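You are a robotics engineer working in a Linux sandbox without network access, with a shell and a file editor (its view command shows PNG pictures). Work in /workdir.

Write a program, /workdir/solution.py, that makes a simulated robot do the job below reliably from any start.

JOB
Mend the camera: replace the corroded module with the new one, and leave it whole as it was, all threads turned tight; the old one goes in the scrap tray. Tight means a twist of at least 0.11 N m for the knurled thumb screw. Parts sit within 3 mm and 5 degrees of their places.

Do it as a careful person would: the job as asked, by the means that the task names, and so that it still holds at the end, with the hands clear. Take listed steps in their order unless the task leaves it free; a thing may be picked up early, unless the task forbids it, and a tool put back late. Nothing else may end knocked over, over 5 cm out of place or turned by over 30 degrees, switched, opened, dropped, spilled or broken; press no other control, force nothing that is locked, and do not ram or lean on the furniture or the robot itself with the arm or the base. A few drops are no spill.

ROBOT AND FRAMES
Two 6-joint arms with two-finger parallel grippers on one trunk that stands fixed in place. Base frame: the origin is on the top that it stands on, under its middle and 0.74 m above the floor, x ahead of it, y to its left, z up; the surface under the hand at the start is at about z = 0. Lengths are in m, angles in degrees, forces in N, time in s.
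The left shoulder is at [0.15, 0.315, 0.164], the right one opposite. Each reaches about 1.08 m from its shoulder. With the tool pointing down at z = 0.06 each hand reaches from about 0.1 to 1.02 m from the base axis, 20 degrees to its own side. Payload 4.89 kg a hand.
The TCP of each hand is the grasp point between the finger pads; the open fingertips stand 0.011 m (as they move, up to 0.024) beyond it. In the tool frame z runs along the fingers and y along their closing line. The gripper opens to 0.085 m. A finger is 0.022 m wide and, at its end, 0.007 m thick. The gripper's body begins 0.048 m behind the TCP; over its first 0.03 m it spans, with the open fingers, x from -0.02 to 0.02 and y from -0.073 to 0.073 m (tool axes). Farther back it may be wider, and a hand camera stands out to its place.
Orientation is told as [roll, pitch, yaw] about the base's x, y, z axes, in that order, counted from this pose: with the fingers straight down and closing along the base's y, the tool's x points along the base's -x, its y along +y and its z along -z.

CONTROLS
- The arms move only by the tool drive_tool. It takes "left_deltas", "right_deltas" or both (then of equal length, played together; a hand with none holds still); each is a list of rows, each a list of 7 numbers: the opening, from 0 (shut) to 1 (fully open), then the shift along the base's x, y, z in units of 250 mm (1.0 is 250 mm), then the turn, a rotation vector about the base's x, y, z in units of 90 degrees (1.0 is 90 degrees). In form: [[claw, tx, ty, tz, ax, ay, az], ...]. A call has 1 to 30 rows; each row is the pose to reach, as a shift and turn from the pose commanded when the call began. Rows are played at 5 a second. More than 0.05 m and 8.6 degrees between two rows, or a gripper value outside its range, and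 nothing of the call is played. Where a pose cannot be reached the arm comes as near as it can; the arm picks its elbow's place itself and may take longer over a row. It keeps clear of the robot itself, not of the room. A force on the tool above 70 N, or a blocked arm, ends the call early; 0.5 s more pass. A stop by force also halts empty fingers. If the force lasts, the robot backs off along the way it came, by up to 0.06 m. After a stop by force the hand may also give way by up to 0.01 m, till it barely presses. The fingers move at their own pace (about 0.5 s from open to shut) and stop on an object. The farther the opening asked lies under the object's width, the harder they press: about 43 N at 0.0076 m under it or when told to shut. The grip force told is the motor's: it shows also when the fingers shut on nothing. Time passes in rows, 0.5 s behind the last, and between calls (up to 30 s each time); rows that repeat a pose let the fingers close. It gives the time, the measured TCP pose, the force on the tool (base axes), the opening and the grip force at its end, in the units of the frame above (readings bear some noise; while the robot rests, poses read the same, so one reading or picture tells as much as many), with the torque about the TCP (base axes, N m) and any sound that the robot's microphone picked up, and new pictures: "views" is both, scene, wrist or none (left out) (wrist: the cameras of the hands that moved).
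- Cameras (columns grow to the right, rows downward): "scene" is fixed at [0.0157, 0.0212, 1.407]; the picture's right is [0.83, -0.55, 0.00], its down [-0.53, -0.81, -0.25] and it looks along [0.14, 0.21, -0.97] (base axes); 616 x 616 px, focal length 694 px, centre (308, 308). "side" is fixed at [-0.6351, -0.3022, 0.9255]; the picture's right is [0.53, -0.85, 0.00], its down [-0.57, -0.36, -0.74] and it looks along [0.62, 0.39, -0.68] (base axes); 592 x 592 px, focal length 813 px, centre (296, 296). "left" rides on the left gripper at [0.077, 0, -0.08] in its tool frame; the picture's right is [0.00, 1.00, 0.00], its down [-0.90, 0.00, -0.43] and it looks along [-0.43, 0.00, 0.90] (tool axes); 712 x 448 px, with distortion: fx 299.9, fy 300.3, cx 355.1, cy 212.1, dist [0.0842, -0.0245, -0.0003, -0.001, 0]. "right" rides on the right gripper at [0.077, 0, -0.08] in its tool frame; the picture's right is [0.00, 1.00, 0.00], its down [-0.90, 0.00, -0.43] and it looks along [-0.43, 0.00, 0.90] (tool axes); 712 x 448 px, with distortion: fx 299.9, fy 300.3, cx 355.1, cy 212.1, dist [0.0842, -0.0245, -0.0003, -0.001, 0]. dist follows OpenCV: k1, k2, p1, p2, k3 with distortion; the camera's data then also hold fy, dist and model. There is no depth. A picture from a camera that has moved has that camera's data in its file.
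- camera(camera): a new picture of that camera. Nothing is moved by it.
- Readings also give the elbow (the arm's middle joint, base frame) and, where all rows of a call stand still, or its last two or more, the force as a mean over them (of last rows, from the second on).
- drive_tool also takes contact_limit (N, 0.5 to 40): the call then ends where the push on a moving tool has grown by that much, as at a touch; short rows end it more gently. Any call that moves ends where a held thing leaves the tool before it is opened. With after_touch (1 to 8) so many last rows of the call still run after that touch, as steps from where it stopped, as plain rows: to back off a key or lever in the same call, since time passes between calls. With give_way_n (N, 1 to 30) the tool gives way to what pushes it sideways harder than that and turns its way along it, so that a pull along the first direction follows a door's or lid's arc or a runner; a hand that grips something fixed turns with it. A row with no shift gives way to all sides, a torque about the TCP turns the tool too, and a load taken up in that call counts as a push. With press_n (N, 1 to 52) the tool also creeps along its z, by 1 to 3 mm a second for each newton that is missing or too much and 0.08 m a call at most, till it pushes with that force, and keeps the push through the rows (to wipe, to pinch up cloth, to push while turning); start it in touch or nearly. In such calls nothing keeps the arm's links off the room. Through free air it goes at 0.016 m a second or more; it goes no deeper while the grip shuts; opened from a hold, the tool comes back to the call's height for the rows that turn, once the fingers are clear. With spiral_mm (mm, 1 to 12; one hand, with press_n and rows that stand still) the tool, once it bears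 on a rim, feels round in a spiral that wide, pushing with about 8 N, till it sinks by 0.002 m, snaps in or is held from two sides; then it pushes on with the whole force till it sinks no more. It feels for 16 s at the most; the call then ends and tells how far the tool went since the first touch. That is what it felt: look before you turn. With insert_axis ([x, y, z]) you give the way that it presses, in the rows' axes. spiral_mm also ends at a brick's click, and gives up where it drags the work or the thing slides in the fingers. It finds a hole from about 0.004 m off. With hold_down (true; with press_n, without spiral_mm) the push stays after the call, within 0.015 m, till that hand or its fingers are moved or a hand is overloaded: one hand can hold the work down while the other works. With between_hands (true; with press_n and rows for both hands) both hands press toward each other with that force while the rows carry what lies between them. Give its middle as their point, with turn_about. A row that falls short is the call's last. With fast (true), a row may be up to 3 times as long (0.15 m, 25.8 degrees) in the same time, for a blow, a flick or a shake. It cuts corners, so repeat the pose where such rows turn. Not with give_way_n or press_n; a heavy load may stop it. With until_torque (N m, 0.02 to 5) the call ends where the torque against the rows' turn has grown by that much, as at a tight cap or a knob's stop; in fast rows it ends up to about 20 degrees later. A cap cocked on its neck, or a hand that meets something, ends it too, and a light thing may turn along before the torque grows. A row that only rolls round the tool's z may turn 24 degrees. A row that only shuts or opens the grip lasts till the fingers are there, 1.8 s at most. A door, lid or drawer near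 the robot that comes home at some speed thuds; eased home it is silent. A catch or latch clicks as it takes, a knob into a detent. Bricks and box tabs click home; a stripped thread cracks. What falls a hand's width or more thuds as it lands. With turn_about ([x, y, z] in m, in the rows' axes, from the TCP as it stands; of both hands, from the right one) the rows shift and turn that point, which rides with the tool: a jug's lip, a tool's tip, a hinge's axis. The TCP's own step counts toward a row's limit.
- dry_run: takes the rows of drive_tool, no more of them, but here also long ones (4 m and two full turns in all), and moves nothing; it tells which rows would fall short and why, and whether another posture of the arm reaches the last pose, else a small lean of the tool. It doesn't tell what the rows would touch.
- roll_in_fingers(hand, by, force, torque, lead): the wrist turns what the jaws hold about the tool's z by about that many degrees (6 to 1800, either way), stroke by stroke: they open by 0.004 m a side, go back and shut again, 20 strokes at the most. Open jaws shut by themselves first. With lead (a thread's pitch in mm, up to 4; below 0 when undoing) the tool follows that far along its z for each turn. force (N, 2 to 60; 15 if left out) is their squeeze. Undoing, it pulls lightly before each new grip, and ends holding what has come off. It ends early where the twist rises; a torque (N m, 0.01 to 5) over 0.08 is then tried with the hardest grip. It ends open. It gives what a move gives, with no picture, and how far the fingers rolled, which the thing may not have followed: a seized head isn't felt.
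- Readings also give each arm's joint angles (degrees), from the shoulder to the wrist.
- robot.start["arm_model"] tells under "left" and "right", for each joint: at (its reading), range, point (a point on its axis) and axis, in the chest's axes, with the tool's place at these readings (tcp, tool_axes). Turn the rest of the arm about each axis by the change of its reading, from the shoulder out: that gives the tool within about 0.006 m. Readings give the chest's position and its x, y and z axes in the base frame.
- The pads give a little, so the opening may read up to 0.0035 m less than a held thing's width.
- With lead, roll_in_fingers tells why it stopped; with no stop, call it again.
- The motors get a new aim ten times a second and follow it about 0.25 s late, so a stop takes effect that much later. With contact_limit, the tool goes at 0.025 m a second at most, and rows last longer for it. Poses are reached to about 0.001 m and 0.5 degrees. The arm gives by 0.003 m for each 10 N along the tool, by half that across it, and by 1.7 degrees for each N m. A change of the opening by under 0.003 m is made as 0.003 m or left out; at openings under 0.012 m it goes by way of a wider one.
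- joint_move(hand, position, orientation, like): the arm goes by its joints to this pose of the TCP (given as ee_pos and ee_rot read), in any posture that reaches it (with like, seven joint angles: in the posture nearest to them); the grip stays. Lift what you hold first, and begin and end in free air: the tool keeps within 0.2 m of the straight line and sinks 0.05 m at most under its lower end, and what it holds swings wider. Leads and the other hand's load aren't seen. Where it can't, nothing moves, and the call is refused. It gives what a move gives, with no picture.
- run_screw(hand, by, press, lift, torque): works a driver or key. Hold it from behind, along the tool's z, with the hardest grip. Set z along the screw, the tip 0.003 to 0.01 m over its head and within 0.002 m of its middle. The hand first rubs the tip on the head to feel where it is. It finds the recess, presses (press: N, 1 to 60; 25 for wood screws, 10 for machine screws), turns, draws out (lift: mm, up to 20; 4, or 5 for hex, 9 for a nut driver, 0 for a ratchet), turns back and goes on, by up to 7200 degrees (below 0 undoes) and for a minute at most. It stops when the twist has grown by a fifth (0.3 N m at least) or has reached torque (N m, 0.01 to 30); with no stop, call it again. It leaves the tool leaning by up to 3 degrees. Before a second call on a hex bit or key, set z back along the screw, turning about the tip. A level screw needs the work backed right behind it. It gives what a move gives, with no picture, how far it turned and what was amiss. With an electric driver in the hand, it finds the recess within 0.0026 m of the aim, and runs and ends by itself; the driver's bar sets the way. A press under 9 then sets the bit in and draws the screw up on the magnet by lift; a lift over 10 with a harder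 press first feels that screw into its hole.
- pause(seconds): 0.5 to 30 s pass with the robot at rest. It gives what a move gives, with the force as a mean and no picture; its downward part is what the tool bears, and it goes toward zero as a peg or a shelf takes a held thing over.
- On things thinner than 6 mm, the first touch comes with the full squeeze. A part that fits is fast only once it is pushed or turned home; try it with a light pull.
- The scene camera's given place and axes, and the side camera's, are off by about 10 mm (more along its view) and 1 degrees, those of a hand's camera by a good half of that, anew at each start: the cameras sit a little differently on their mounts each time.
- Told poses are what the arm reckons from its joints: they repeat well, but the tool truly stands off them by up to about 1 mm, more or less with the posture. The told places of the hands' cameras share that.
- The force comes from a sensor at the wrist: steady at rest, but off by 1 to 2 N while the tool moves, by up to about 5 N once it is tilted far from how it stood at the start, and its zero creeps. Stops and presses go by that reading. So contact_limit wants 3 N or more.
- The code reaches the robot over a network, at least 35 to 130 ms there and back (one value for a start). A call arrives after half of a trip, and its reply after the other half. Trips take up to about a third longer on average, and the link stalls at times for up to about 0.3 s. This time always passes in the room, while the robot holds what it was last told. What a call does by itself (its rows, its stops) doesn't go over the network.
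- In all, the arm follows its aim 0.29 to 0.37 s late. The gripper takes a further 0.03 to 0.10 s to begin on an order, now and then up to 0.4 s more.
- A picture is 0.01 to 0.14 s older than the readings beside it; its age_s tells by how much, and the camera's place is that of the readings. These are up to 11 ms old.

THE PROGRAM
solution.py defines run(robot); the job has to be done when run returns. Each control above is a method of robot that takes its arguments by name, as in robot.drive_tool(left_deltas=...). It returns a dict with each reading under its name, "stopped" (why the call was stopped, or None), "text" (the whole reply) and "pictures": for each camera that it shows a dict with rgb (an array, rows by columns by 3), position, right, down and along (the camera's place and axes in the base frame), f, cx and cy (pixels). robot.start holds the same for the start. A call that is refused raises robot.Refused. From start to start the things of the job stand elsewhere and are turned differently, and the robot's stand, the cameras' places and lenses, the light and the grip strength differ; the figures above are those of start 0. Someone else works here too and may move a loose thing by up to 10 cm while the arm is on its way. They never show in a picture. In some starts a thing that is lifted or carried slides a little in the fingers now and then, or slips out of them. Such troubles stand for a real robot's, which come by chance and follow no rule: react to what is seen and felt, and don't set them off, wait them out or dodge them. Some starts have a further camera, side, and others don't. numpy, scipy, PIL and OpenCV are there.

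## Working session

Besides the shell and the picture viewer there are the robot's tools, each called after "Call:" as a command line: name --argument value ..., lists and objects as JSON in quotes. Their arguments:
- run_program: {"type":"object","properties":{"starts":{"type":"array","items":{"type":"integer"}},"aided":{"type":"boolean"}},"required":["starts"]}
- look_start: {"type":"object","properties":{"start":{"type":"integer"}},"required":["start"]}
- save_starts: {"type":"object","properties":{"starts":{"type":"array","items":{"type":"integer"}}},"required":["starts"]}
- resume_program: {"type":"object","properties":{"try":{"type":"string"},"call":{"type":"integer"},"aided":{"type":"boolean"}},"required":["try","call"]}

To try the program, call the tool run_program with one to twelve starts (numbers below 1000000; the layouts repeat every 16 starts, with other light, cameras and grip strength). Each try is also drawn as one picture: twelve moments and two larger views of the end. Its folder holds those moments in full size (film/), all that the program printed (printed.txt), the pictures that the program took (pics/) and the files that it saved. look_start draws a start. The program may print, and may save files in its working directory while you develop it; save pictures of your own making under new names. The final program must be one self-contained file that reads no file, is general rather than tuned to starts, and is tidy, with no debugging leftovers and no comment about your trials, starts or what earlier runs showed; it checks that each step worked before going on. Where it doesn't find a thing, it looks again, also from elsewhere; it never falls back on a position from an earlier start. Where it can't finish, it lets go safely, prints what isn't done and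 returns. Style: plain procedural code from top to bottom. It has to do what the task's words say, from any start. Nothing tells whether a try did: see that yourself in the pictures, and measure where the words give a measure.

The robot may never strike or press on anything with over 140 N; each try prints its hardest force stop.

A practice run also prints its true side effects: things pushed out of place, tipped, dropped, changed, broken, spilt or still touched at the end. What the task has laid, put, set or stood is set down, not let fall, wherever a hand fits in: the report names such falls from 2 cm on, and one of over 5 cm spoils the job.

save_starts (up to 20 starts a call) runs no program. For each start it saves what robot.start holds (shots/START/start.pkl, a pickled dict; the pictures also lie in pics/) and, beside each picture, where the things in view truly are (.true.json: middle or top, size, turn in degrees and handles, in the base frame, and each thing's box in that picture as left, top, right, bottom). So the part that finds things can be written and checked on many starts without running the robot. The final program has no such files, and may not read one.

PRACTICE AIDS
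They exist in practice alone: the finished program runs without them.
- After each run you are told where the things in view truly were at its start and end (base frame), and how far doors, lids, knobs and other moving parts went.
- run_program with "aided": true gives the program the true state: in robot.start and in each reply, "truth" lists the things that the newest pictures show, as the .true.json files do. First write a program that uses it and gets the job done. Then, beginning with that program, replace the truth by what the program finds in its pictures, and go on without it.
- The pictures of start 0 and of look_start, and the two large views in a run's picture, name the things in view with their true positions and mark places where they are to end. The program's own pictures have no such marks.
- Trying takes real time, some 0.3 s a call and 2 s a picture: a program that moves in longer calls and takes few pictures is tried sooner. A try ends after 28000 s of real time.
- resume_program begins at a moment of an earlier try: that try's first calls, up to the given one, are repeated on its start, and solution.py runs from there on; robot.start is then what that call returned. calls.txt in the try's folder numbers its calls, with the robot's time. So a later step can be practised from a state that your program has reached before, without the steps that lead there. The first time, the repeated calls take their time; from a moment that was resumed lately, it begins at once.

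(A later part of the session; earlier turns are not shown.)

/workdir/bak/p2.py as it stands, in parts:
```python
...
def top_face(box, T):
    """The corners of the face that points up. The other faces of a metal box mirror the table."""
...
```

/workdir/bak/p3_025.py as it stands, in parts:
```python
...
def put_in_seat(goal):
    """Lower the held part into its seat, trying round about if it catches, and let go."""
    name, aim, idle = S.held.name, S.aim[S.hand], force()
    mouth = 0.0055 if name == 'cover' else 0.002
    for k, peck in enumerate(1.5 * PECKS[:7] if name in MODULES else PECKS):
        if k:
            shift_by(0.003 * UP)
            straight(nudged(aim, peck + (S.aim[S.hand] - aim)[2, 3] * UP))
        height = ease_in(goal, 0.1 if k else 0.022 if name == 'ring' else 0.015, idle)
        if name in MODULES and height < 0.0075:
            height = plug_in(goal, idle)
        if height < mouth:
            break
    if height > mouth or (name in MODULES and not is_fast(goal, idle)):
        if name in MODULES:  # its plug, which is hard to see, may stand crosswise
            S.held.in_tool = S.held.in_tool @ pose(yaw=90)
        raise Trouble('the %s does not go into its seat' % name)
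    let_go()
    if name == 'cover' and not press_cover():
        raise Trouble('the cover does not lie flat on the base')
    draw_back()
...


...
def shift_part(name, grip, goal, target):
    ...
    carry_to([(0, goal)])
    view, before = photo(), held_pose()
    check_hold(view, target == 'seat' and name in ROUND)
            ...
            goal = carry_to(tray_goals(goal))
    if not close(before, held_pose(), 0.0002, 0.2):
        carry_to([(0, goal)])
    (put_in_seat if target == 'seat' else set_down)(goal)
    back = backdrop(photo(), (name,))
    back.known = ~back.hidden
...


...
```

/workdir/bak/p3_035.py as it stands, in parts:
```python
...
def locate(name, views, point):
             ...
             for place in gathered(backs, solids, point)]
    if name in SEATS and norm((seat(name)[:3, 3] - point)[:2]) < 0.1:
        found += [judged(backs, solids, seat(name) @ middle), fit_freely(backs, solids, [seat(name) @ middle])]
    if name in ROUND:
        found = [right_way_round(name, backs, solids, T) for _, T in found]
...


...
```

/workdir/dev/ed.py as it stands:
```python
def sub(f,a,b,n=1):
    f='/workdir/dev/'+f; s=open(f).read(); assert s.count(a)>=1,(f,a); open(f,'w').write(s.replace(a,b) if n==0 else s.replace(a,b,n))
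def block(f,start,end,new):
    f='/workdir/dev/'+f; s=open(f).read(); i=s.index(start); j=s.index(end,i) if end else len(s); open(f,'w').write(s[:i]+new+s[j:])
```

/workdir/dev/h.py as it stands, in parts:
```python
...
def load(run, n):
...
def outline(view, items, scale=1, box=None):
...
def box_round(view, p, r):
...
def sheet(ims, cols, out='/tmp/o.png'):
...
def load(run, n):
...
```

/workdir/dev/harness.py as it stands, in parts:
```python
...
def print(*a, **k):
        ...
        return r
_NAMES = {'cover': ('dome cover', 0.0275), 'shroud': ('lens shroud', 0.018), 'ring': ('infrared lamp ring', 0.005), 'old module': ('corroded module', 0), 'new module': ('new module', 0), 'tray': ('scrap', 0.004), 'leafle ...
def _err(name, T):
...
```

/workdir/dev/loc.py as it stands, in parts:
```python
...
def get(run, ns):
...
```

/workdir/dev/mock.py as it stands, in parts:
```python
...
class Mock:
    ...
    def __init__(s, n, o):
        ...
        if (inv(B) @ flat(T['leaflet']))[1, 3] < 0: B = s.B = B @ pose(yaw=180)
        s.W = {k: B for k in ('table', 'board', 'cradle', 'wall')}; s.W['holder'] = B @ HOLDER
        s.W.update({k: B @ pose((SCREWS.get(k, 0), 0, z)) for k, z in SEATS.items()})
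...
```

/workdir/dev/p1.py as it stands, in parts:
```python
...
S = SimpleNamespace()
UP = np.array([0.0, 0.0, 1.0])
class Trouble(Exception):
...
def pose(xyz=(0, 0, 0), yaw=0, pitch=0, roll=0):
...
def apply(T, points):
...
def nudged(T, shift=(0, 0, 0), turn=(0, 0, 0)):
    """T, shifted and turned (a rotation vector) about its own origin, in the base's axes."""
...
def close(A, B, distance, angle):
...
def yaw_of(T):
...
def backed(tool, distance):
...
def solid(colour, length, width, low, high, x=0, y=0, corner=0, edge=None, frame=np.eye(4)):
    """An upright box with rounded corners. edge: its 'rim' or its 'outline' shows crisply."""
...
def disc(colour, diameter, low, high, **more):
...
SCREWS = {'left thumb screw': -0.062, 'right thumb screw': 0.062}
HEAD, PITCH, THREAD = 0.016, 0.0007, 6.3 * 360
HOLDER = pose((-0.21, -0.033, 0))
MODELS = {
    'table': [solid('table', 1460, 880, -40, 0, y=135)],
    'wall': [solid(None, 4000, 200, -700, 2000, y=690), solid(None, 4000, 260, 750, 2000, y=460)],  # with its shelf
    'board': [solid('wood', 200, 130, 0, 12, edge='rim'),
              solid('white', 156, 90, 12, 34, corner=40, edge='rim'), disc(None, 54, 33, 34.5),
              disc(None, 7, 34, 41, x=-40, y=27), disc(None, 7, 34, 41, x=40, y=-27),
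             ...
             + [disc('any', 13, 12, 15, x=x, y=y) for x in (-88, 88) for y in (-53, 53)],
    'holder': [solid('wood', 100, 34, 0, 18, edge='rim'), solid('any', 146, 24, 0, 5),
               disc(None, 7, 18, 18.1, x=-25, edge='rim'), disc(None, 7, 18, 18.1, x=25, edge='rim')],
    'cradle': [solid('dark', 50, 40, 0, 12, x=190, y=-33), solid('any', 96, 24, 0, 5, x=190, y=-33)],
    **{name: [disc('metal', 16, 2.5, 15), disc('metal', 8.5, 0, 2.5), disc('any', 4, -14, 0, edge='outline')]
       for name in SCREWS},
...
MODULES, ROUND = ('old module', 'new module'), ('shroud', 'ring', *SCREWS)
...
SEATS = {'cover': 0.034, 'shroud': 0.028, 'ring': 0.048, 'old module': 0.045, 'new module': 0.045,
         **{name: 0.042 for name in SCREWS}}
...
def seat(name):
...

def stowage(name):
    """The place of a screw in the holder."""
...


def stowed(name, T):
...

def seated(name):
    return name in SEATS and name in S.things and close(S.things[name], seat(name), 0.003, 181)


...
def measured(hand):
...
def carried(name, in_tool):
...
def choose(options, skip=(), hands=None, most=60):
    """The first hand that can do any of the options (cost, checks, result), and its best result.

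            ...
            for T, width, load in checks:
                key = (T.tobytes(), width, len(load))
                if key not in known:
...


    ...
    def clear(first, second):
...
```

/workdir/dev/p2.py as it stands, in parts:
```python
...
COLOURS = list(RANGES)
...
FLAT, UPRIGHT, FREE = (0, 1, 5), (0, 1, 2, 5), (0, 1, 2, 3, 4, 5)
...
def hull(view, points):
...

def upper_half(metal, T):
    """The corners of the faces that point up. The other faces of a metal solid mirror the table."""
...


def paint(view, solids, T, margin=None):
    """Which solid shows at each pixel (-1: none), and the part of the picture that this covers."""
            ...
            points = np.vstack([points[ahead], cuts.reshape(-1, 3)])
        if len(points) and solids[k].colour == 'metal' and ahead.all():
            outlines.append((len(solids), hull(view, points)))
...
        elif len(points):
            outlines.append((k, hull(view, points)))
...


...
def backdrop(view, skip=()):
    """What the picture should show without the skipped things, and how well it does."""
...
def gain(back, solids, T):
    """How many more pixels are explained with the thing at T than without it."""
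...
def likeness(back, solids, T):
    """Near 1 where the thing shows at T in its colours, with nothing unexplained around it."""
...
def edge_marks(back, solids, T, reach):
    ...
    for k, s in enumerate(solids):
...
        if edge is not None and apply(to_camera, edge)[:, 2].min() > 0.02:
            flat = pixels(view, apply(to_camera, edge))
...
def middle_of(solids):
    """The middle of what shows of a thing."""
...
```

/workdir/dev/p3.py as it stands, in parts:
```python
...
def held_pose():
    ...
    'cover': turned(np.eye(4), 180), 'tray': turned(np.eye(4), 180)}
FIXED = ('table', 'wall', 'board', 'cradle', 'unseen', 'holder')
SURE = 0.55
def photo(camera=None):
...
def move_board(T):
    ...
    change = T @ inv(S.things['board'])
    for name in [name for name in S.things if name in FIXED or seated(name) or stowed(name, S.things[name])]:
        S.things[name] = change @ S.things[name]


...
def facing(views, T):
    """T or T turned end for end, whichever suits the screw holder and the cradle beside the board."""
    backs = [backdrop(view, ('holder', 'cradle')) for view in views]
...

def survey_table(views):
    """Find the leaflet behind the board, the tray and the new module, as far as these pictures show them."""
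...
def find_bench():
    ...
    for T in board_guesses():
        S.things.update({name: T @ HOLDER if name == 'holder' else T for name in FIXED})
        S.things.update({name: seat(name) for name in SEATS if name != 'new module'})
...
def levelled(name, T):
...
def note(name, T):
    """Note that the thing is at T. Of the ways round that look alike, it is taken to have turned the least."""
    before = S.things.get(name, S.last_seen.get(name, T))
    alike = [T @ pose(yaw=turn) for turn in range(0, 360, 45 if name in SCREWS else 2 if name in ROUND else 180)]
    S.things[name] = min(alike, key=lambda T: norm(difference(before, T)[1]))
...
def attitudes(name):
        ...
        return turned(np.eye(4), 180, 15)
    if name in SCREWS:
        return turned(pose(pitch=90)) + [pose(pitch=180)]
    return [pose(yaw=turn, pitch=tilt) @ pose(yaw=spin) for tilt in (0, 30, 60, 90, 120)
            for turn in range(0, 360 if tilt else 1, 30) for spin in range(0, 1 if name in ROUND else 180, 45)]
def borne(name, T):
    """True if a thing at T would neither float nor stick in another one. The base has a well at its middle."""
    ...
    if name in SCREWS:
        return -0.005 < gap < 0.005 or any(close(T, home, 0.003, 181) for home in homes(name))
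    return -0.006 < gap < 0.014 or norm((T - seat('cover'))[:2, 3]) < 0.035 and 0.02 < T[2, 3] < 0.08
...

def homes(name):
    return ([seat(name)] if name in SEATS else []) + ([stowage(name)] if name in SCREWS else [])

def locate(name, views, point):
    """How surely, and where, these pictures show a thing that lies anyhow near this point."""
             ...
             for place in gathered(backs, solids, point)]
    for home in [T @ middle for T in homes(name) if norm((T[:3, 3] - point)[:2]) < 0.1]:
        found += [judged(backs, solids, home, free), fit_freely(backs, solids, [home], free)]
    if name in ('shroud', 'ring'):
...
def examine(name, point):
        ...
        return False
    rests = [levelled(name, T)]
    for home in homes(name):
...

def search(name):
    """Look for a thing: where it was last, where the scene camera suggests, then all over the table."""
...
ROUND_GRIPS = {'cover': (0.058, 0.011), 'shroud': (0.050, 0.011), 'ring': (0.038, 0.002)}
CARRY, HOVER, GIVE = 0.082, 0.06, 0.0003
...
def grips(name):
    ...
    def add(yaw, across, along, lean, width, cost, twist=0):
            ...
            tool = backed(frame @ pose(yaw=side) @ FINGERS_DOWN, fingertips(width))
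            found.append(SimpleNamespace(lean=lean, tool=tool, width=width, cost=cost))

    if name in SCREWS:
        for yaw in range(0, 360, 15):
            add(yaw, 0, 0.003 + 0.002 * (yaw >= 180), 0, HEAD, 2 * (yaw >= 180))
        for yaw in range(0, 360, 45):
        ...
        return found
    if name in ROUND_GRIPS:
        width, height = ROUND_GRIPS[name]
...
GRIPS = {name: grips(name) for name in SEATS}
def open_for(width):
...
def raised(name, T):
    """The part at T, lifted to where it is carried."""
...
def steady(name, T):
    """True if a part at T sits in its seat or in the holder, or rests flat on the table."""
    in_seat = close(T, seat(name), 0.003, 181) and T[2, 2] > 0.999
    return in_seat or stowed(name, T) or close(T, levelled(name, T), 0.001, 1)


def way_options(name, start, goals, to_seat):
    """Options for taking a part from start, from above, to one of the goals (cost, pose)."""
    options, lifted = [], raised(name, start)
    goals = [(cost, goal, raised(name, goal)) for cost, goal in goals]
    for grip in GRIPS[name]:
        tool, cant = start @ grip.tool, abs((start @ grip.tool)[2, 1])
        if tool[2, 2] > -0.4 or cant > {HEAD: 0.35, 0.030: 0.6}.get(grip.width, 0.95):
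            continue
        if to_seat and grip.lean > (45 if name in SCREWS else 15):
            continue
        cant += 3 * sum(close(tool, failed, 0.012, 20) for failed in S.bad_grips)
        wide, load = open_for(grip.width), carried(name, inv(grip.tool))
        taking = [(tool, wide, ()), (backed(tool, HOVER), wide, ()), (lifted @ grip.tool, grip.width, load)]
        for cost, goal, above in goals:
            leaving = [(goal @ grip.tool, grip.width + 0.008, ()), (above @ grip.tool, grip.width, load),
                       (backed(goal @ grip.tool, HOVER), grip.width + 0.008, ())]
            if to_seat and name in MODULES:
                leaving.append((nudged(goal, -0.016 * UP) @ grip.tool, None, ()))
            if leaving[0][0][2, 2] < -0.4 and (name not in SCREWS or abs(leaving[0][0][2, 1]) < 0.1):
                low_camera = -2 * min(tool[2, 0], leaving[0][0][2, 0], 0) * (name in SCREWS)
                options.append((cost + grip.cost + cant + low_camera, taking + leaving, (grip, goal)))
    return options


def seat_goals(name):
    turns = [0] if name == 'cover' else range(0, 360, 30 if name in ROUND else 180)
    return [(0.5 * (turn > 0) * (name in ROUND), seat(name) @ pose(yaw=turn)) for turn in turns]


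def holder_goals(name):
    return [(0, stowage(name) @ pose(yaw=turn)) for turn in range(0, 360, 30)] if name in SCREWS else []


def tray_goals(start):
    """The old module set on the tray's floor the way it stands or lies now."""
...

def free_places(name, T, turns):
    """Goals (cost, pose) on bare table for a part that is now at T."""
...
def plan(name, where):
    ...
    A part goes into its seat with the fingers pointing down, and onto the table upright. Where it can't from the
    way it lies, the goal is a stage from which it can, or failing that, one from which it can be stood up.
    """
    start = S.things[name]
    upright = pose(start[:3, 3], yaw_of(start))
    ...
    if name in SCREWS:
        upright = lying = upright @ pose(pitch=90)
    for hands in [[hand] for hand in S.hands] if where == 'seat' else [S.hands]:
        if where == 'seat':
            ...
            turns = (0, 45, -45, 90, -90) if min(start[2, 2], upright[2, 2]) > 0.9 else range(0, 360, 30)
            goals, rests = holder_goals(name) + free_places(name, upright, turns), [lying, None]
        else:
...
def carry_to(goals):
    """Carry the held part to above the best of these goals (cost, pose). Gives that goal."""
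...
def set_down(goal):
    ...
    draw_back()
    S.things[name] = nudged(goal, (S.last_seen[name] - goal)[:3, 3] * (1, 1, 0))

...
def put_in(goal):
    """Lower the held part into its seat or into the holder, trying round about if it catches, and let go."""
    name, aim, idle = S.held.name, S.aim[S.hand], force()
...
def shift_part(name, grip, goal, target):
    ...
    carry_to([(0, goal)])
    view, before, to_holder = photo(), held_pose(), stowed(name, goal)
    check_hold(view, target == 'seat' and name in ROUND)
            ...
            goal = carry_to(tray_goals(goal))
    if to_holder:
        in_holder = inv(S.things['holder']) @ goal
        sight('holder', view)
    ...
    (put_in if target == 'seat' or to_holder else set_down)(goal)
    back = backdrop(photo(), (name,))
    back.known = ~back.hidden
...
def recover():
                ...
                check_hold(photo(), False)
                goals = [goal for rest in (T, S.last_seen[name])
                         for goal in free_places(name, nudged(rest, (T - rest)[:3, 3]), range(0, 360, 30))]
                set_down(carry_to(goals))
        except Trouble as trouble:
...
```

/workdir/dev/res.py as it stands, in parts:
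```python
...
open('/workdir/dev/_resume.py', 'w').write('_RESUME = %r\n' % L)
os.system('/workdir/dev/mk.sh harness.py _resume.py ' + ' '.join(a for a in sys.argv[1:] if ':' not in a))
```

```bash
cd /workdir; cat > /tmp/e.py <<'E'
exec(open('/workdir/dev/ed.py').read())
sub('p1.py', "[disc('metal', 16, 2.5, 15), disc('metal', 8.5, 0, 2.5),", "[disc('metal', 16, 2.5, 15, edge='outline'), disc('any', 8.5, 0, 2.5),")
block('p2.py', 'def upper_half(', 'def paint(', '''def top_face(metal, T):
    """The corners of the face that points up, or None for a lying roller. Upright faces of metal mirror the table."""
    if metal.corner and abs(T[2, 2]) < 0.7:
        return None
    return metal.points[np.argsort(apply(T, metal.points)[:, 2])[len(metal.points) // 2:]]


''')
sub('p2.py', '''        if len(points) and solids[k].colour == 'metal' and ahead.all():
            outlines.append((len(solids), hull(view, points)))
            outlines.append((k, hull(view, apply(to_camera, upper_half(solids[k], T)))))
''', '''        if solids[k].colour == 'metal' and ahead.all():
            top = top_face(solids[k], T)
            if top is None:
                near_end = min(np.split(points, 2), key=lambda end: norm(end.mean(0)))
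                outlines += [(k, hull(view, points)), (len(solids), hull(view, near_end))]
            else:
                outlines += [(len(solids), hull(view, points)), (k, hull(view, apply(to_camera, top)))]
''')
sub('p2.py', '''        edge = upper_half(s, T) if s.colour == 'metal' else s.edge
''', '''        top = top_face(s, T) if s.colour == 'metal' else None
        edge = s.edge if top is None else top
''')
E
python3 /tmp/e.py; cat > dev/scr.py <<'E'
"""scr.py RUNGLOB: redo every three-view look at a screw"""
exec(open('/workdir/dev/h.py').read())
import re, os
_r=refine
def refine(*a,**k):
    r=_r(*a,**k); global SH; SH=r[1]; return r
_j=judged; ALL=[]
def judged(backs,solids,T,free=FREE):
    r=_j(backs,solids,T,free); ALL.append((r[0],SH,np.median([likeness(b,solids,r[1]) for b in backs]),r[1]@inv(pose(middle_of(MODELS['left thumb screw']))))); return r
def cases(pattern):
    for f in sorted(glob.glob('/workdir/runs/%s/log.txt'%pattern)):
        run=f.split('/')[-2]; pics=[]
        for l in open(f):
            m=re.search(r"pic v(\d+) \w+ \['examine'",l)
            if m: pics.append(int(m.group(1)))
            if 'LOCATE' in l: yield run,pics; pics=[]
if __name__=='__main__':
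  ims=[]
  for run,ns in cases(sys.argv[1]):
    views=[]; tr=[]
    for n in ns: d=load(run,n); views.append(d['view']); tr+=[t for t in d['truth'] if t['name']=='knurled thumb screw']
    names=[k for k in SCREWS if k not in S.things]
    if not names: continue
    name=names[0]; A=np.zeros((3,3)); b=np.zeros(3)
    tool=measured(S.hand); point=apply(tool,(0,0,0.13))
    others=[S.things[k][:3,3] for k in SCREWS if k in S.things]
    tr=[t for t in tr if all(norm(t['centre']-o)>0.012 for o in others) and norm((t['centre']-point)[:2])<0.12]
    ALL.clear(); sure,T=locate(name,views,point)
    t=tr[0] if tr else None
    def ok(T): return t is not None and norm(apply(T,(0,0,0.0005))-t['centre'])<0.005 and abs(np.degrees(np.arccos(np.clip(T[2,2],-1,1)))-t['tilt'])<20
    good=max([a for a in ALL if ok(a[3])],key=lambda a:a[0],default=None); bad=max([a for a in ALL if not ok(a[3]) and borne(name,a[3])],key=lambda a:a[0],default=None)
    f=lambda a:'   -    ' if a is None else '%.2f (sh %.2f li %.2f) tilt %3.0f'%(*a[:3],np.degrees(np.arccos(np.clip(a[3][2,2],-1,1))))
    print(run[-2:],ns[0],'true',None if t is None else (t['tilt'],np.round((inv(S.things['board'])@pose(t['centre']))[:3,3]*1000).astype(int).tolist()),'GOOD',f(good),'' if good is None else np.round((apply(good[3],(0,0,0.0005))-t['centre'])*1000,1),'BAD',f(bad), '' if (T is not None and ok(T) and sure>SURE) or (t is None and sure<SURE) else '<<<')
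    if t is not None and not (T is not None and ok(T) and sure>SURE):
        for v in views: ims.append(outline(v,[(MODELS[name],T,(255,0,0))] if T is not None else [],3,box_round(v,t['centre'],45)))
  if ims: sheet(ims[:42],6)
E
python3 dev/scr.py '036*'
```

```text
64 10 true (0, [-62, 0, 47]) GOOD 0.80 (sh 0.70 li 0.96) tilt   0 [-0.   1.   0.7] BAD 0.39 (sh 0.32 li 0.39) tilt  90 
64 15 true (0, [62, -1, 47]) GOOD 0.80 (sh 0.70 li 0.95) tilt   0 [0.1 0.3 0.1] BAD 0.50 (sh 0.40 li 0.69) tilt  90 
64 22 true None GOOD    -      BAD 0.64 (sh 0.86 li 0.64) tilt  90 <<<
64 25 true (90, [-309, -58, 8]) GOOD 0.84 (sh 0.76 li 0.84) tilt  90 [-0.4  0.5 -0.4] BAD 0.66 (sh 0.56 li 0.82) tilt 180 
64 29 true (90, [-299, -55, 8]) GOOD 0.75 (sh 0.67 li 0.75) tilt  90 [-1.  -1.  -0.7] BAD 0.58 (sh 0.48 li 0.63) tilt 180 
64 33 true (90, [-292, -55, 8]) GOOD 0.79 (sh 0.74 li 0.79) tilt  90 [-1.1 -0.6  1.1] BAD 0.69 (sh 0.59 li 0.84) tilt 180 
64 41 true (90, [-330, -29, 8]) GOOD 0.77 (sh 0.67 li 0.85) tilt  90 [0.2 0.4 0.3] BAD 0.61 (sh 0.51 li 0.76) tilt 180 
64 45 true (90, [-330, -29, 8]) GOOD 0.78 (sh 0.68 li 0.82) tilt  90 [0.3 0.3 1.5] BAD 0.63 (sh 0.53 li 0.81) tilt 180 
64 49 true (90, [-330, -29, 8]) GOOD 0.80 (sh 0.74 li 0.80) tilt  90 [ 0.9 -0.2  0.8] BAD 0.61 (sh 0.51 li 0.62) tilt  90 
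64 52 true (90, [-328, -21, 8]) GOOD 0.76 (sh 0.66 li 0.83) tilt  90 [-0.3  0.2  0.4] BAD 0.63 (sh 0.53 li 0.73) tilt 180 
64 56 true (90, [-328, -21, 8]) GOOD 0.77 (sh 0.67 li 0.81) tilt  90 [-1.2  0.8  2. ] BAD 0.61 (sh 0.51 li 0.83) tilt 180 
64 64 true (180, [29, 24, 57]) GOOD    -      BAD 0.42 (sh 0.32 li 1.00) tilt   0 <<<
64 69 true (180, [29, 24, 57]) GOOD    -      BAD 0.52 (sh 0.42 li 0.72) tilt  90 <<<
64 80 true None GOOD    -      BAD 0.26 (sh 0.20 li 0.26) tilt  90 
64 84 true None GOOD    -      BAD    -     
64 88 true None GOOD    -      BAD    -     
64 92 true None GOOD    -      BAD 0.49 (sh 0.39 li 0.68) tilt  90 
64 96 true None GOOD    -      BAD 0.45 (sh 0.36 li 0.45) tilt 180 
64 100 true (180, [29, 25, 57]) GOOD    -      BAD 0.50 (sh 0.40 li 0.92) tilt  90 <<<
64 104 true (180, [29, 25, 57]) GOOD    -      BAD    -     <<<
64 107 true (180, [29, 25, 57]) GOOD    -      BAD 0.41 (sh 0.31 li 0.96) tilt   0 <<<
64 111 true (180, [29, 25, 57]) GOOD    -      BAD 0.49 (sh 0.39 li 0.69) tilt  90 <<<
64 114 true (180, [29, 25, 57]) GOOD    -      BAD 0.52 (sh 0.42 li 0.63) tilt  90 <<<
64 118 true (180, [29, 25, 57]) GOOD    -      BAD 0.46 (sh 0.36 li 0.80) tilt  90 <<<
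64 122 true None GOOD    -      BAD    -     
64 126 true None GOOD    -      BAD    -     
64 130 true None GOOD    -      BAD 0.25 (sh 0.22 li 0.25) tilt  90 
64 135 true None GOOD    -      BAD 0.47 (sh 0.37 li 0.72) tilt  90 
65 10 true (0, [-62, 0, 47]) GOOD 0.75 (sh 0.65 li 1.00) tilt   0 [-0.2  1.5 -0.9] BAD 0.60 (sh 0.50 li 0.79) tilt  90 
65 15 true (0, [62, 0, 47]) GOOD 0.79 (sh 0.69 li 0.98) tilt   0 [-0.4  1.  -1.3] BAD 0.49 (sh 0.39 li 0.61) tilt  90 
65 22 true (180, [-239, -89, 15]) GOOD 0.95 (sh 0.88 li 0.95) tilt 180 [-0.   0.8 -2.4] BAD 0.65 (sh 0.55 li 0.69) tilt  90 
65 25 true (180, [-239, -89, 15]) GOOD 0.90 (sh 0.80 li 0.98) tilt 180 [-0.1  1.6 -3.4] BAD 0.65 (sh 0.55 li 0.72) tilt  90 
66 17 true (0, [-62, -1, 47]) GOOD 0.89 (sh 0.79 li 0.93) tilt   0 [-0.1 -0.2  0.3] BAD 0.47 (sh 0.37 li 0.51) tilt  90 
67 10 true (0, [-62, 0, 47]) GOOD 0.80 (sh 0.70 li 1.00) tilt   0 [-1.   0.2  0.5] BAD 0.38 (sh 0.28 li 0.79) tilt  90 
67 15 true (0, [63, 0, 47]) GOOD 0.85 (sh 0.75 li 0.99) tilt   0 [-1.  -0.3 -1. ] BAD 0.29 (sh 0.27 li 0.29) tilt  90 
67 22 true (180, [-145, 32, 15]) GOOD 0.96 (sh 0.86 li 0.99) tilt 180 [-0.7 -0.7 -2.4] BAD 0.54 (sh 0.44 li 0.57) tilt  90 
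68 10 true (0, [-62, 0, 47]) GOOD 0.73 (sh 0.63 li 1.00) tilt   0 [0.3 1.1 0.7] BAD 0.49 (sh 0.39 li 0.65) tilt  90 
68 14 true (10, [-236, -35, 21]) GOOD 0.93 (sh 0.89 li 0.93) tilt   0 [-0.4 -1.4 -1.4] BAD 0.61 (sh 0.51 li 0.84) tilt  90 
68 20 true (0, [62, 0, 47]) GOOD 0.88 (sh 0.78 li 0.99) tilt   0 [-0.2  0.3 -0.5] BAD 0.46 (sh 0.36 li 0.72) tilt  90 
68 27 true (10, [-236, -35, 21]) GOOD 0.94 (sh 0.85 li 0.94) tilt   0 [-0.7 -0.6 -1.5] BAD 0.63 (sh 0.53 li 0.89) tilt  90 
68 36 true (180, [-43, 31, 57]) GOOD    -      BAD 0.65 (sh 0.74 li 0.65) tilt  90 <<<
68 39 true (90, [188, 25, 8]) GOOD 0.74 (sh 0.66 li 0.74) tilt  90 [ 0.4 -0.3 -0. ] BAD 0.56 (sh 0.46 li 0.58) tilt  90 
70 11 true (10, [-236, -34, 21]) GOOD 0.91 (sh 0.81 li 0.95) tilt   0 [-1.3 -2.1 -0.9] BAD 0.67 (sh 0.57 li 0.80) tilt 180 <<<
70 22 true (10, [-237, -33, 21]) GOOD 0.72 (sh 0.62 li 0.94) tilt   0 [-2.   1.4 -0.8] BAD 0.64 (sh 0.54 li 0.84) tilt 180 <<<
70 28 true (90, [151, 164, 8]) GOOD 0.81 (sh 0.71 li 0.83) tilt  90 [-0.2 -0.7 -0.6] BAD 0.53 (sh 0.43 li 0.78) tilt 180 
70 36 true (180, [-201, 69, 15]) GOOD 0.95 (sh 0.85 li 0.99) tilt 180 [ 0.7 -0.9 -2. ] BAD 0.61 (sh 0.51 li 0.63) tilt  90 
70 39 true (180, [-201, 69, 15]) GOOD 0.98 (sh 0.88 li 0.99) tilt 180 [ 0.6 -1.2 -2.2] BAD 0.58 (sh 0.48 li 0.67) tilt  90 
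70 43 true (180, [-207, 68, 15]) GOOD 0.99 (sh 0.94 li 0.99) tilt 180 [ 0.3 -1.5 -2.3] BAD 0.56 (sh 0.46 li 0.71) tilt  90 
70 47 true (180, [-209, 66, 15]) GOOD 0.96 (sh 0.86 li 0.96) tilt 180 [-0.2 -0.8 -1.6] BAD 0.58 (sh 0.48 li 0.65) tilt  90 
```

```bash
cd /workdir; sed -i "s/disc('metal', 16, 2.5, 15, edge='outline'), disc('any', 8.5, 0, 2.5)/disc('metal', 16, 4, 15, edge='outline'), disc('any', 8.5, 0, 4)/" dev/p1.py; cat > /tmp/a.py <<'E'
exec(open('/workdir/dev/h.py').read())
ims=[]
for run,ns in (('036_start64',(64,65,66,100,101,102)),('036_start68',(36,37,38))):
  for n in ns:
    d=load(run,n); v=d['view']
    ts=[t for t in d['truth'] if t['name']=='knurled thumb screw' and t['tilt']==180]
    if not ts: continue
    box=box_round(v,ts[0]['centre'],50); x0,y0,x1,y1=box
    ims.append(outline(v,[],3,box)); b=backdrop(v)
    s=lambda a: a[y0:y1,x0:x1].astype(np.float32)[...,None]
    ims.append(cv2.resize(np.clip(s(b.strange)*(255,0,0)+s(v.suits[COLOURS.index('metal')])*(0,200,0)+s(~b.known)*(0,0,255),0,255).astype(np.uint8),None,fx=3,fy=3,interpolation=cv2.INTER_NEAREST))
sheet(ims,6)
E
python3 /tmp/a.py
```

```text
(no output)
```

View /tmp/o.png

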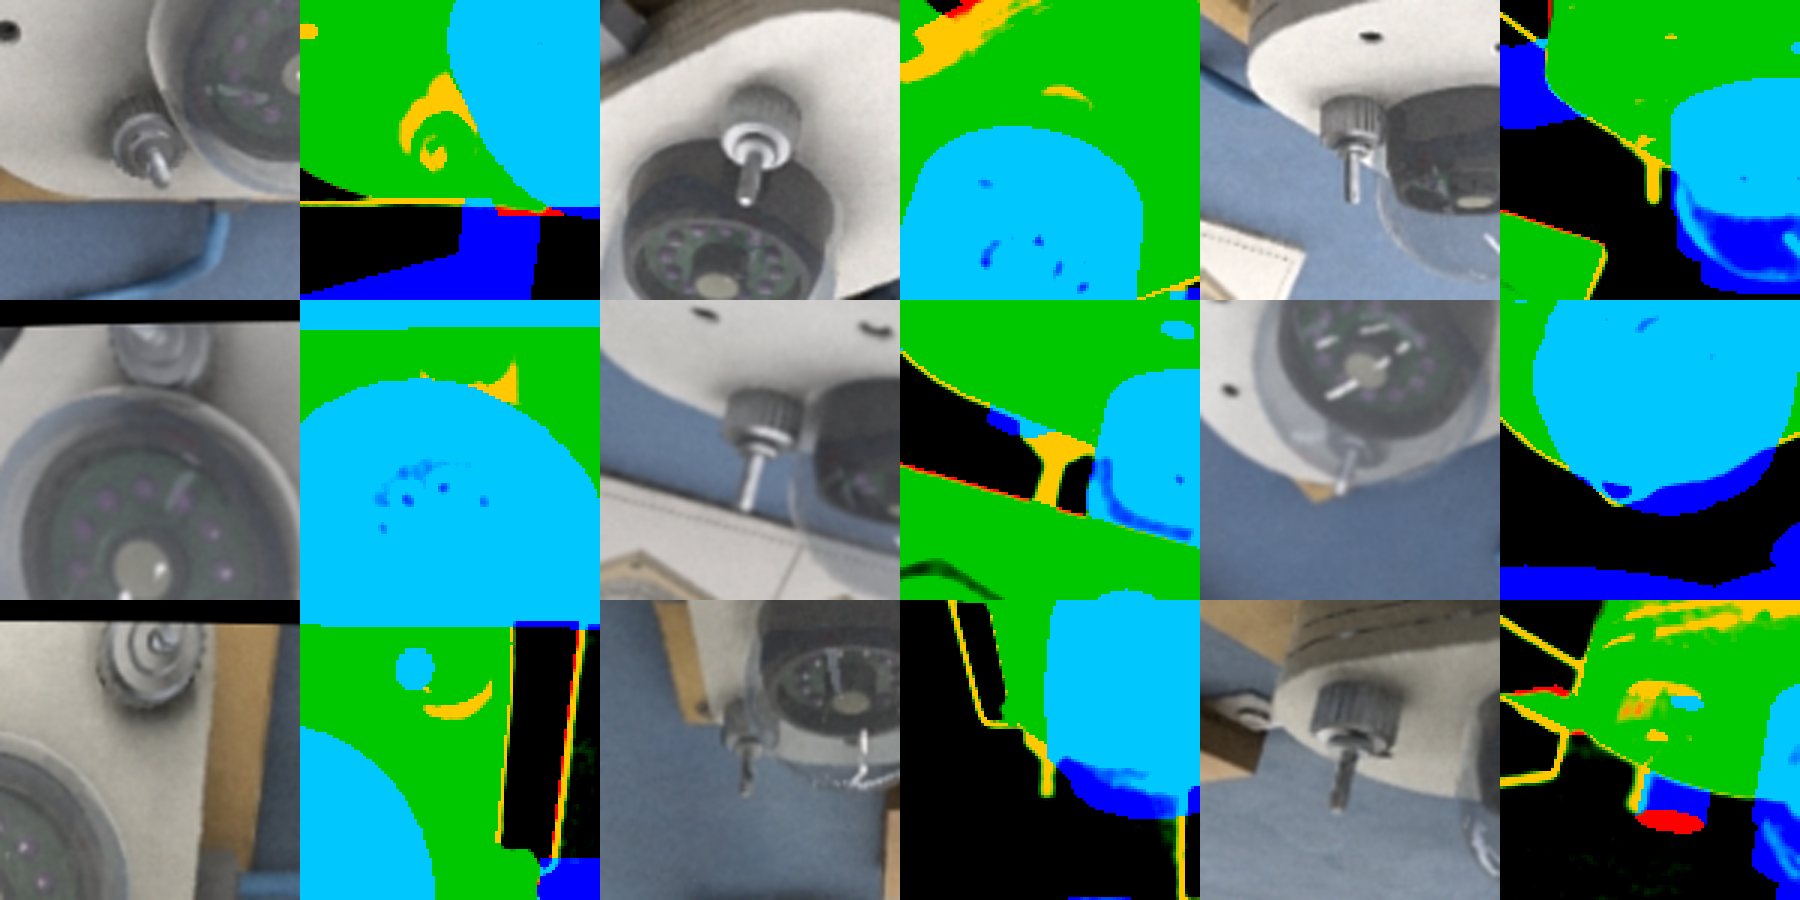

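```bash
cd /workdir; cat > /tmp/e.py <<'E'
exec(open('/workdir/dev/ed.py').read())
sub('p1.py', "HOLDER = pose((-0.21, -0.033, 0))\n", "")
block('p1.py', "    'holder': [", "    **{name: [disc('metal'", """    'holders': [solid('wood', 100, 34, 0, 18, x=-210, y=-33), solid('any', 146, 24, 0, 5, x=-210, y=-33),
                solid('dark', 50, 40, 0, 12, x=190, y=-33), solid('any', 96, 24, 0, 5, x=190, y=-33)],
""")
block('p1.py', 'def stowage(', 'def seated(', '')
sub('p1.py', "key = (T.tobytes(), width, len(load))", "key = (T.round(6).tobytes(), width, len(load))")
sub('p3.py', "FIXED = ('table', 'wall', 'board', 'cradle', 'unseen', 'holder')", "FIXED = ('table', 'wall', 'board', 'holders', 'unseen')")
sub('p3.py', " or seated(name) or stowed(name, S.things[name])]", " or seated(name)]")
block('p3.py', '''    """T or T turned end for end''', 'def survey_table', '''    """T or T turned end for end, whichever suits the two holders beside the board."""
    backs = [backdrop(view, ('holders',)) for view in views]
    return max((T, T @ pose(yaw=180)), key=lambda T: sum(gain(back, MODELS['holders'], T) for back in backs))


''')
sub('p3.py', "{name: T @ HOLDER if name == 'holder' else T for name in FIXED}", "{name: T for name in FIXED}")
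block('p3.py', 'def homes(', 'def locate(', '')
sub('p3.py', '''    for home in [T @ middle for T in homes(name) if norm((T[:3, 3] - point)[:2]) < 0.1]:
''', '''    if name in SEATS and norm((seat(name)[:3, 3] - point)[:2]) < 0.1:
        home = seat(name) @ middle
''')
sub('p3.py', "or any(close(T, home, 0.003, 181) for home in homes(name))", "or close(T, seat(name), 0.003, 181)")
block('p3.py', '    rests = [levelled(name, T)]', 'def search(', '''    rests, within = [levelled(name, T)], 0.004 if name in SCREWS else 0.0025
    if name in SEATS:
        turn = yaw_of(inv(seat(name)) @ T)
        rests.append(seat(name) @ pose(yaw=turn if name in ROUND else 180 * round(turn / 180)))
    note(name, next((rest for rest in rests if close(rest, T, within, 6 if name in MODULES else 2.5)), T))
    return True


''')
sub('p3.py', "45 if name in SCREWS else 2 if name in ROUND else 180", "15 if name in SCREWS else 2 if name in ROUND else 180")
sub('p3.py', "found.append(SimpleNamespace(lean=lean, tool=tool,", "found.append(SimpleNamespace(yaw=yaw, lean=lean, tool=tool,")
block('p3.py', '''        for yaw in range(0, 360, 15):
            add(yaw, 0, 0.003 + 0.002''', '    if name in ROUND_GRIPS:', '''        for lean, across, along in ((35, 2.2, 4), (45, 1, 5.5), (55, -0.5, 6.7), (70, -3, 9), (90, -5, 9.5),
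                                    (110, -3, 9), (135, 1, 12.5), (160, -2, 9.7), (180, 0, 12), (180, 4, 12)):
            for yaw in range(0, 360, 15):
                add(yaw, across / 1000, along / 1000, lean, HEAD, (lean > 55) + (across > 3) + (lean != 45) / 2)
        return found
''')
sub('p3.py', '''    """True if a part at T sits in its seat or in the holder, or rests flat on the table."""
    in_seat = close(T, seat(name), 0.003, 181) and T[2, 2] > 0.999
    return in_seat or stowed(name, T) or close(T, levelled(name, T), 0.001, 1)''', '''    """True if a part at T sits in its seat, or rests flat on the table."""
    return close(T, seat(name), 0.003, 181) and T[2, 2] > 0.999 or close(T, levelled(name, T), 0.001, 1)''')
block('p3.py', 'def way_options(', 'def tray_goals(', '''def way_options(name, start, goals, to_seat):
    """Options for taking a part from start, from above, to one of the goals (cost, pose)."""
    options, lifted = [], raised(name, start)
    goals = [(cost, goal, raised(name, goal)) for cost, goal in goals]
    for grip in GRIPS[name]:
        tool, cant = start @ grip.tool, abs((start @ grip.tool)[2, 1])
        if tool[2, 2] > -0.4 or cant > {HEAD: 0.14, 0.030: 0.6}.get(grip.width, 0.95):
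            continue
        if to_seat and grip.lean > (55 if name in SCREWS else 15):
            continue
        cant += 3 * sum(close(tool, failed, 0.012, 20) for failed in S.bad_grips)
        wide, load = open_for(grip.width), carried(name, inv(grip.tool))
        taking = [(tool, wide, ()), (backed(tool, HOVER), wide, ()), (lifted @ grip.tool, grip.width, load)]
        spin = pose(yaw=-grip.yaw if name in SCREWS else 0)
        for cost, goal, above in goals:
            end = goal @ spin @ grip.tool
            leaving = [(end, grip.width + 0.008, ()), (above @ spin @ grip.tool, grip.width, load),
                       (backed(end, HOVER), grip.width + 0.008, ())]
            if to_seat and name in MODULES:
                leaving.append((nudged(end, -0.016 * UP), None, ()))
            low_camera = -2 * min(tool[2, 0], end[2, 0], 0) * (name in SCREWS)
            if end[2, 2] < -0.4:
                options.append((cost + grip.cost + cant + low_camera, taking + leaving, (grip, goal @ spin)))
    return options


def seat_goals(name):
    turns = [0] if name == 'cover' else range(0, 360, 15 if name in SCREWS else 30 if name in ROUND else 180)
    return [(0.5 * (turn > 0) * (name in ROUND_GRIPS), seat(name) @ pose(yaw=turn)) for turn in turns]


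''')
sub('p3.py', '''    if name in SCREWS:
        goals = [(cost + 3, goal @ pose(yaw=spin)) for cost, goal in goals for spin in range(0, 360, 45)]
''', '')
sub('p3.py', '''    way it lies, the goal is a stage from which it can, or failing that, one from which it can be stood up.
''', '''    way it lies, the goal is a stage from which it can, or failing that, one from which it can be stood up.
    A screw is held aslant, and lies on the table. One that stands on its head is set down so that it tips over.
''')
sub('p3.py', '''        upright = lying = upright @ pose(pitch=90)
''', '''        upright = lying = upright @ pose(pitch=-90)
    if name in SCREWS and start[2, 2] < -0.7:
        goals = [(cost, nudged(goal @ pose(pitch=-30), 0.009 * UP))
                 for cost, goal in free_places(name, lying, range(0, 360, 30))]
        hand, found = choose(way_options(name, start, goals, False), (name,))
        if found:
            return (hand, *found, 'stage')
''')
sub('p3.py', "holder_goals(name) + free_places(", "free_places(")
sub('p3.py', '''    S.things[name] = nudged(goal, (S.last_seen[name] - goal)[:3, 3] * (1, 1, 0))''',
'''    T = nudged(goal, (S.last_seen[name] - goal)[:3, 3] * (1, 1, 0))
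    S.things[name] = levelled(name, T) if name in SCREWS else T''')
sub('p3.py', "into its seat or into the holder, trying", "into its seat, trying")
sub('p3.py', "view, before, to_holder = photo(), held_pose(), stowed(name, goal)", "view, before = photo(), held_pose()")
block('p3.py', '    if to_holder:\n', '    back = backdrop(photo(), (name,))', '''    if not close(before, held_pose(), 0.0002, 0.2):
        carry_to([(0, goal)])
    (put_in if target == 'seat' else set_down)(goal)
''')
sub('p3.py', '''                goals = [goal for rest in (T, S.last_seen[name])
                         for goal in free_places(name, nudged(rest, (T - rest)[:3, 3]), range(0, 360, 30))]
''', '''                rests = [T, S.last_seen[name]]
                if name in SCREWS:
                    rests = [pose(pitch=-90) @ pose(yaw=90 - np.degrees(np.arctan2(*S.held.in_tool[1, 1::-1])) + side)
                             for side in (0, 180)]
                goals = [goal for rest in rests
                         for goal in free_places(name, nudged(rest, (T - rest)[:3, 3]), range(0, 360, 30))]
''')
sub('mock.py', "('table', 'board', 'cradle', 'wall')}; s.W['holder'] = B @ HOLDER", "('table', 'board', 'holders', 'wall')}")
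sub('harness.py', "'holder': ('-', 0), ", "")
E
python3 /tmp/e.py; grep -n "holder\|stow\|cradle" dev/p?.py; python3 - <<'E'
exec(open('/workdir/dev/h.py').read())
for g in GRIPS['left thumb screw'][48:48+14:3]:
    it=inv(g.tool); a=90 - np.degrees(np.arctan2(*it[1, 1::-1]))
    print(g.yaw,g.lean,[np.round((pose(pitch=-90)@pose(yaw=a+s)@g.tool)[2,:3],2) for s in (0,180)])
E
```

```text
dev/p1.py:118:    'holders': [solid('wood', 100, 34, 0, 18, x=-210, y=-33), solid('any', 146, 24, 0, 5, x=-210, y=-33),
dev/p3.py:137:FIXED = ('table', 'wall', 'board', 'holders', 'unseen')
dev/p3.py:210:    """T or T turned end for end, whichever suits the two holders beside the board."""
dev/p3.py:211:    backs = [backdrop(view, ('holders',)) for view in views]
dev/p3.py:212:    return max((T, T @ pose(yaw=180)), key=lambda T: sum(gain(back, MODELS['holders'], T) for back in backs))
0 45 [array([-0.71,  0.  , -0.71]), array([ 0.71, -0.  ,  0.71])]
15 45 [array([-0.71,  0.  ,  0.71]), array([ 0.71, -0.  , -0.71])]
45 45 [array([-0.71, -0.  , -0.71]), array([ 0.71, -0.  ,  0.71])]
60 45 [array([-0.71,  0.  ,  0.71]), array([ 0.71, -0.  , -0.71])]
90 45 [array([-0.71,  0.  , -0.71]), array([ 0.71, -0.  ,  0.71])]
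```

```bash
cd /workdir && ls dev bak && wc -l dev/p*.py && cat dev/mk.sh dev/mocks.sh dev/log.sh
```

```text
bak:
p1.py
p1_020.py
p1_021.py
p1_025.py
p1_035.py
p2.py
p2_020.py
p2_021.py
p2_025.py
p2_035.py
p3.py
p3_020.py
p3_021.py
p3_025.py
p3_035.py

dev:
_resume.py
ba.py
bench.py
drops.py
dry_lim.pkl
e1.py
e10.py
e2.py
e3.py
e4.py
e5.py
e6.py
e7.py
e8.py
e9.py
ed.py
h.py
harness.py
held.py
k1.py
k2.py
k3.py
kin.py
l1.py
l2.py
l3.py
l4.py
lib0.py
loc.py
log.sh
loop.py
m1.npy
m1z.npy
mk.sh
mock.py
mocks.sh
mont.py
p1.py
p2.py
p3.py
plug.py
res.py
scr.py
shape.py
t1.py
t2.py
t3.py
t4.py
v1.py
vis.py
x1.py
x2.py
x3.py
x4.py
  387 dev/p1.py
  334 dev/p2.py
 1052 dev/p3.py
   13 dev/plug.py
 1786 total
#!/bin/bash
cd /workdir/dev; cat p1.py p2.py p3.py "$@" > ../solution.py; python3 -m py_compile ../solution.py && wc -l ../solution.py
#!/bin/bash
export OMP_NUM_THREADS=1; cd /workdir
(timeout 570 python3 dev/mock.py 0 1 2 3 4 5 6 7 "$@" > /tmp/m1.txt 2>&1 &  timeout 570 python3 dev/mock.py 8 9 10 11 12 13 14 15 "$@" > /tmp/m2.txt 2>&1; wait); cat /tmp/m1.txt /tmp/m2.txt | sed 's/Not done.*//; s/Mishap: /M:/g; s/np.float64//g' | cut -c1-${W:-260}
#!/bin/bash
# log.sh RUN FROMSTEP TOSTEP : compact log between steps
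awk -v a="$2" -v b="$3" '/STEP/{s=$2} (s+0>=a && s+0<b)' /workdir/runs/$1/log.txt | sed -E 's/ head pan,tilt: \[[^]]*\]( \|)?//; s/stopped in row ([0-9]+) \((left|right) hand\): the force on the tool changed.*/TOUCH r\1/; s/; the commanded pose.*//; s/attempt>//; s/shift_by>straight/shift/; s/, /,/g; s/the (left|right) tool went since the first touch/went/; s/ \((left|right) hand\)//' | cut -c1-${4:-210}
```

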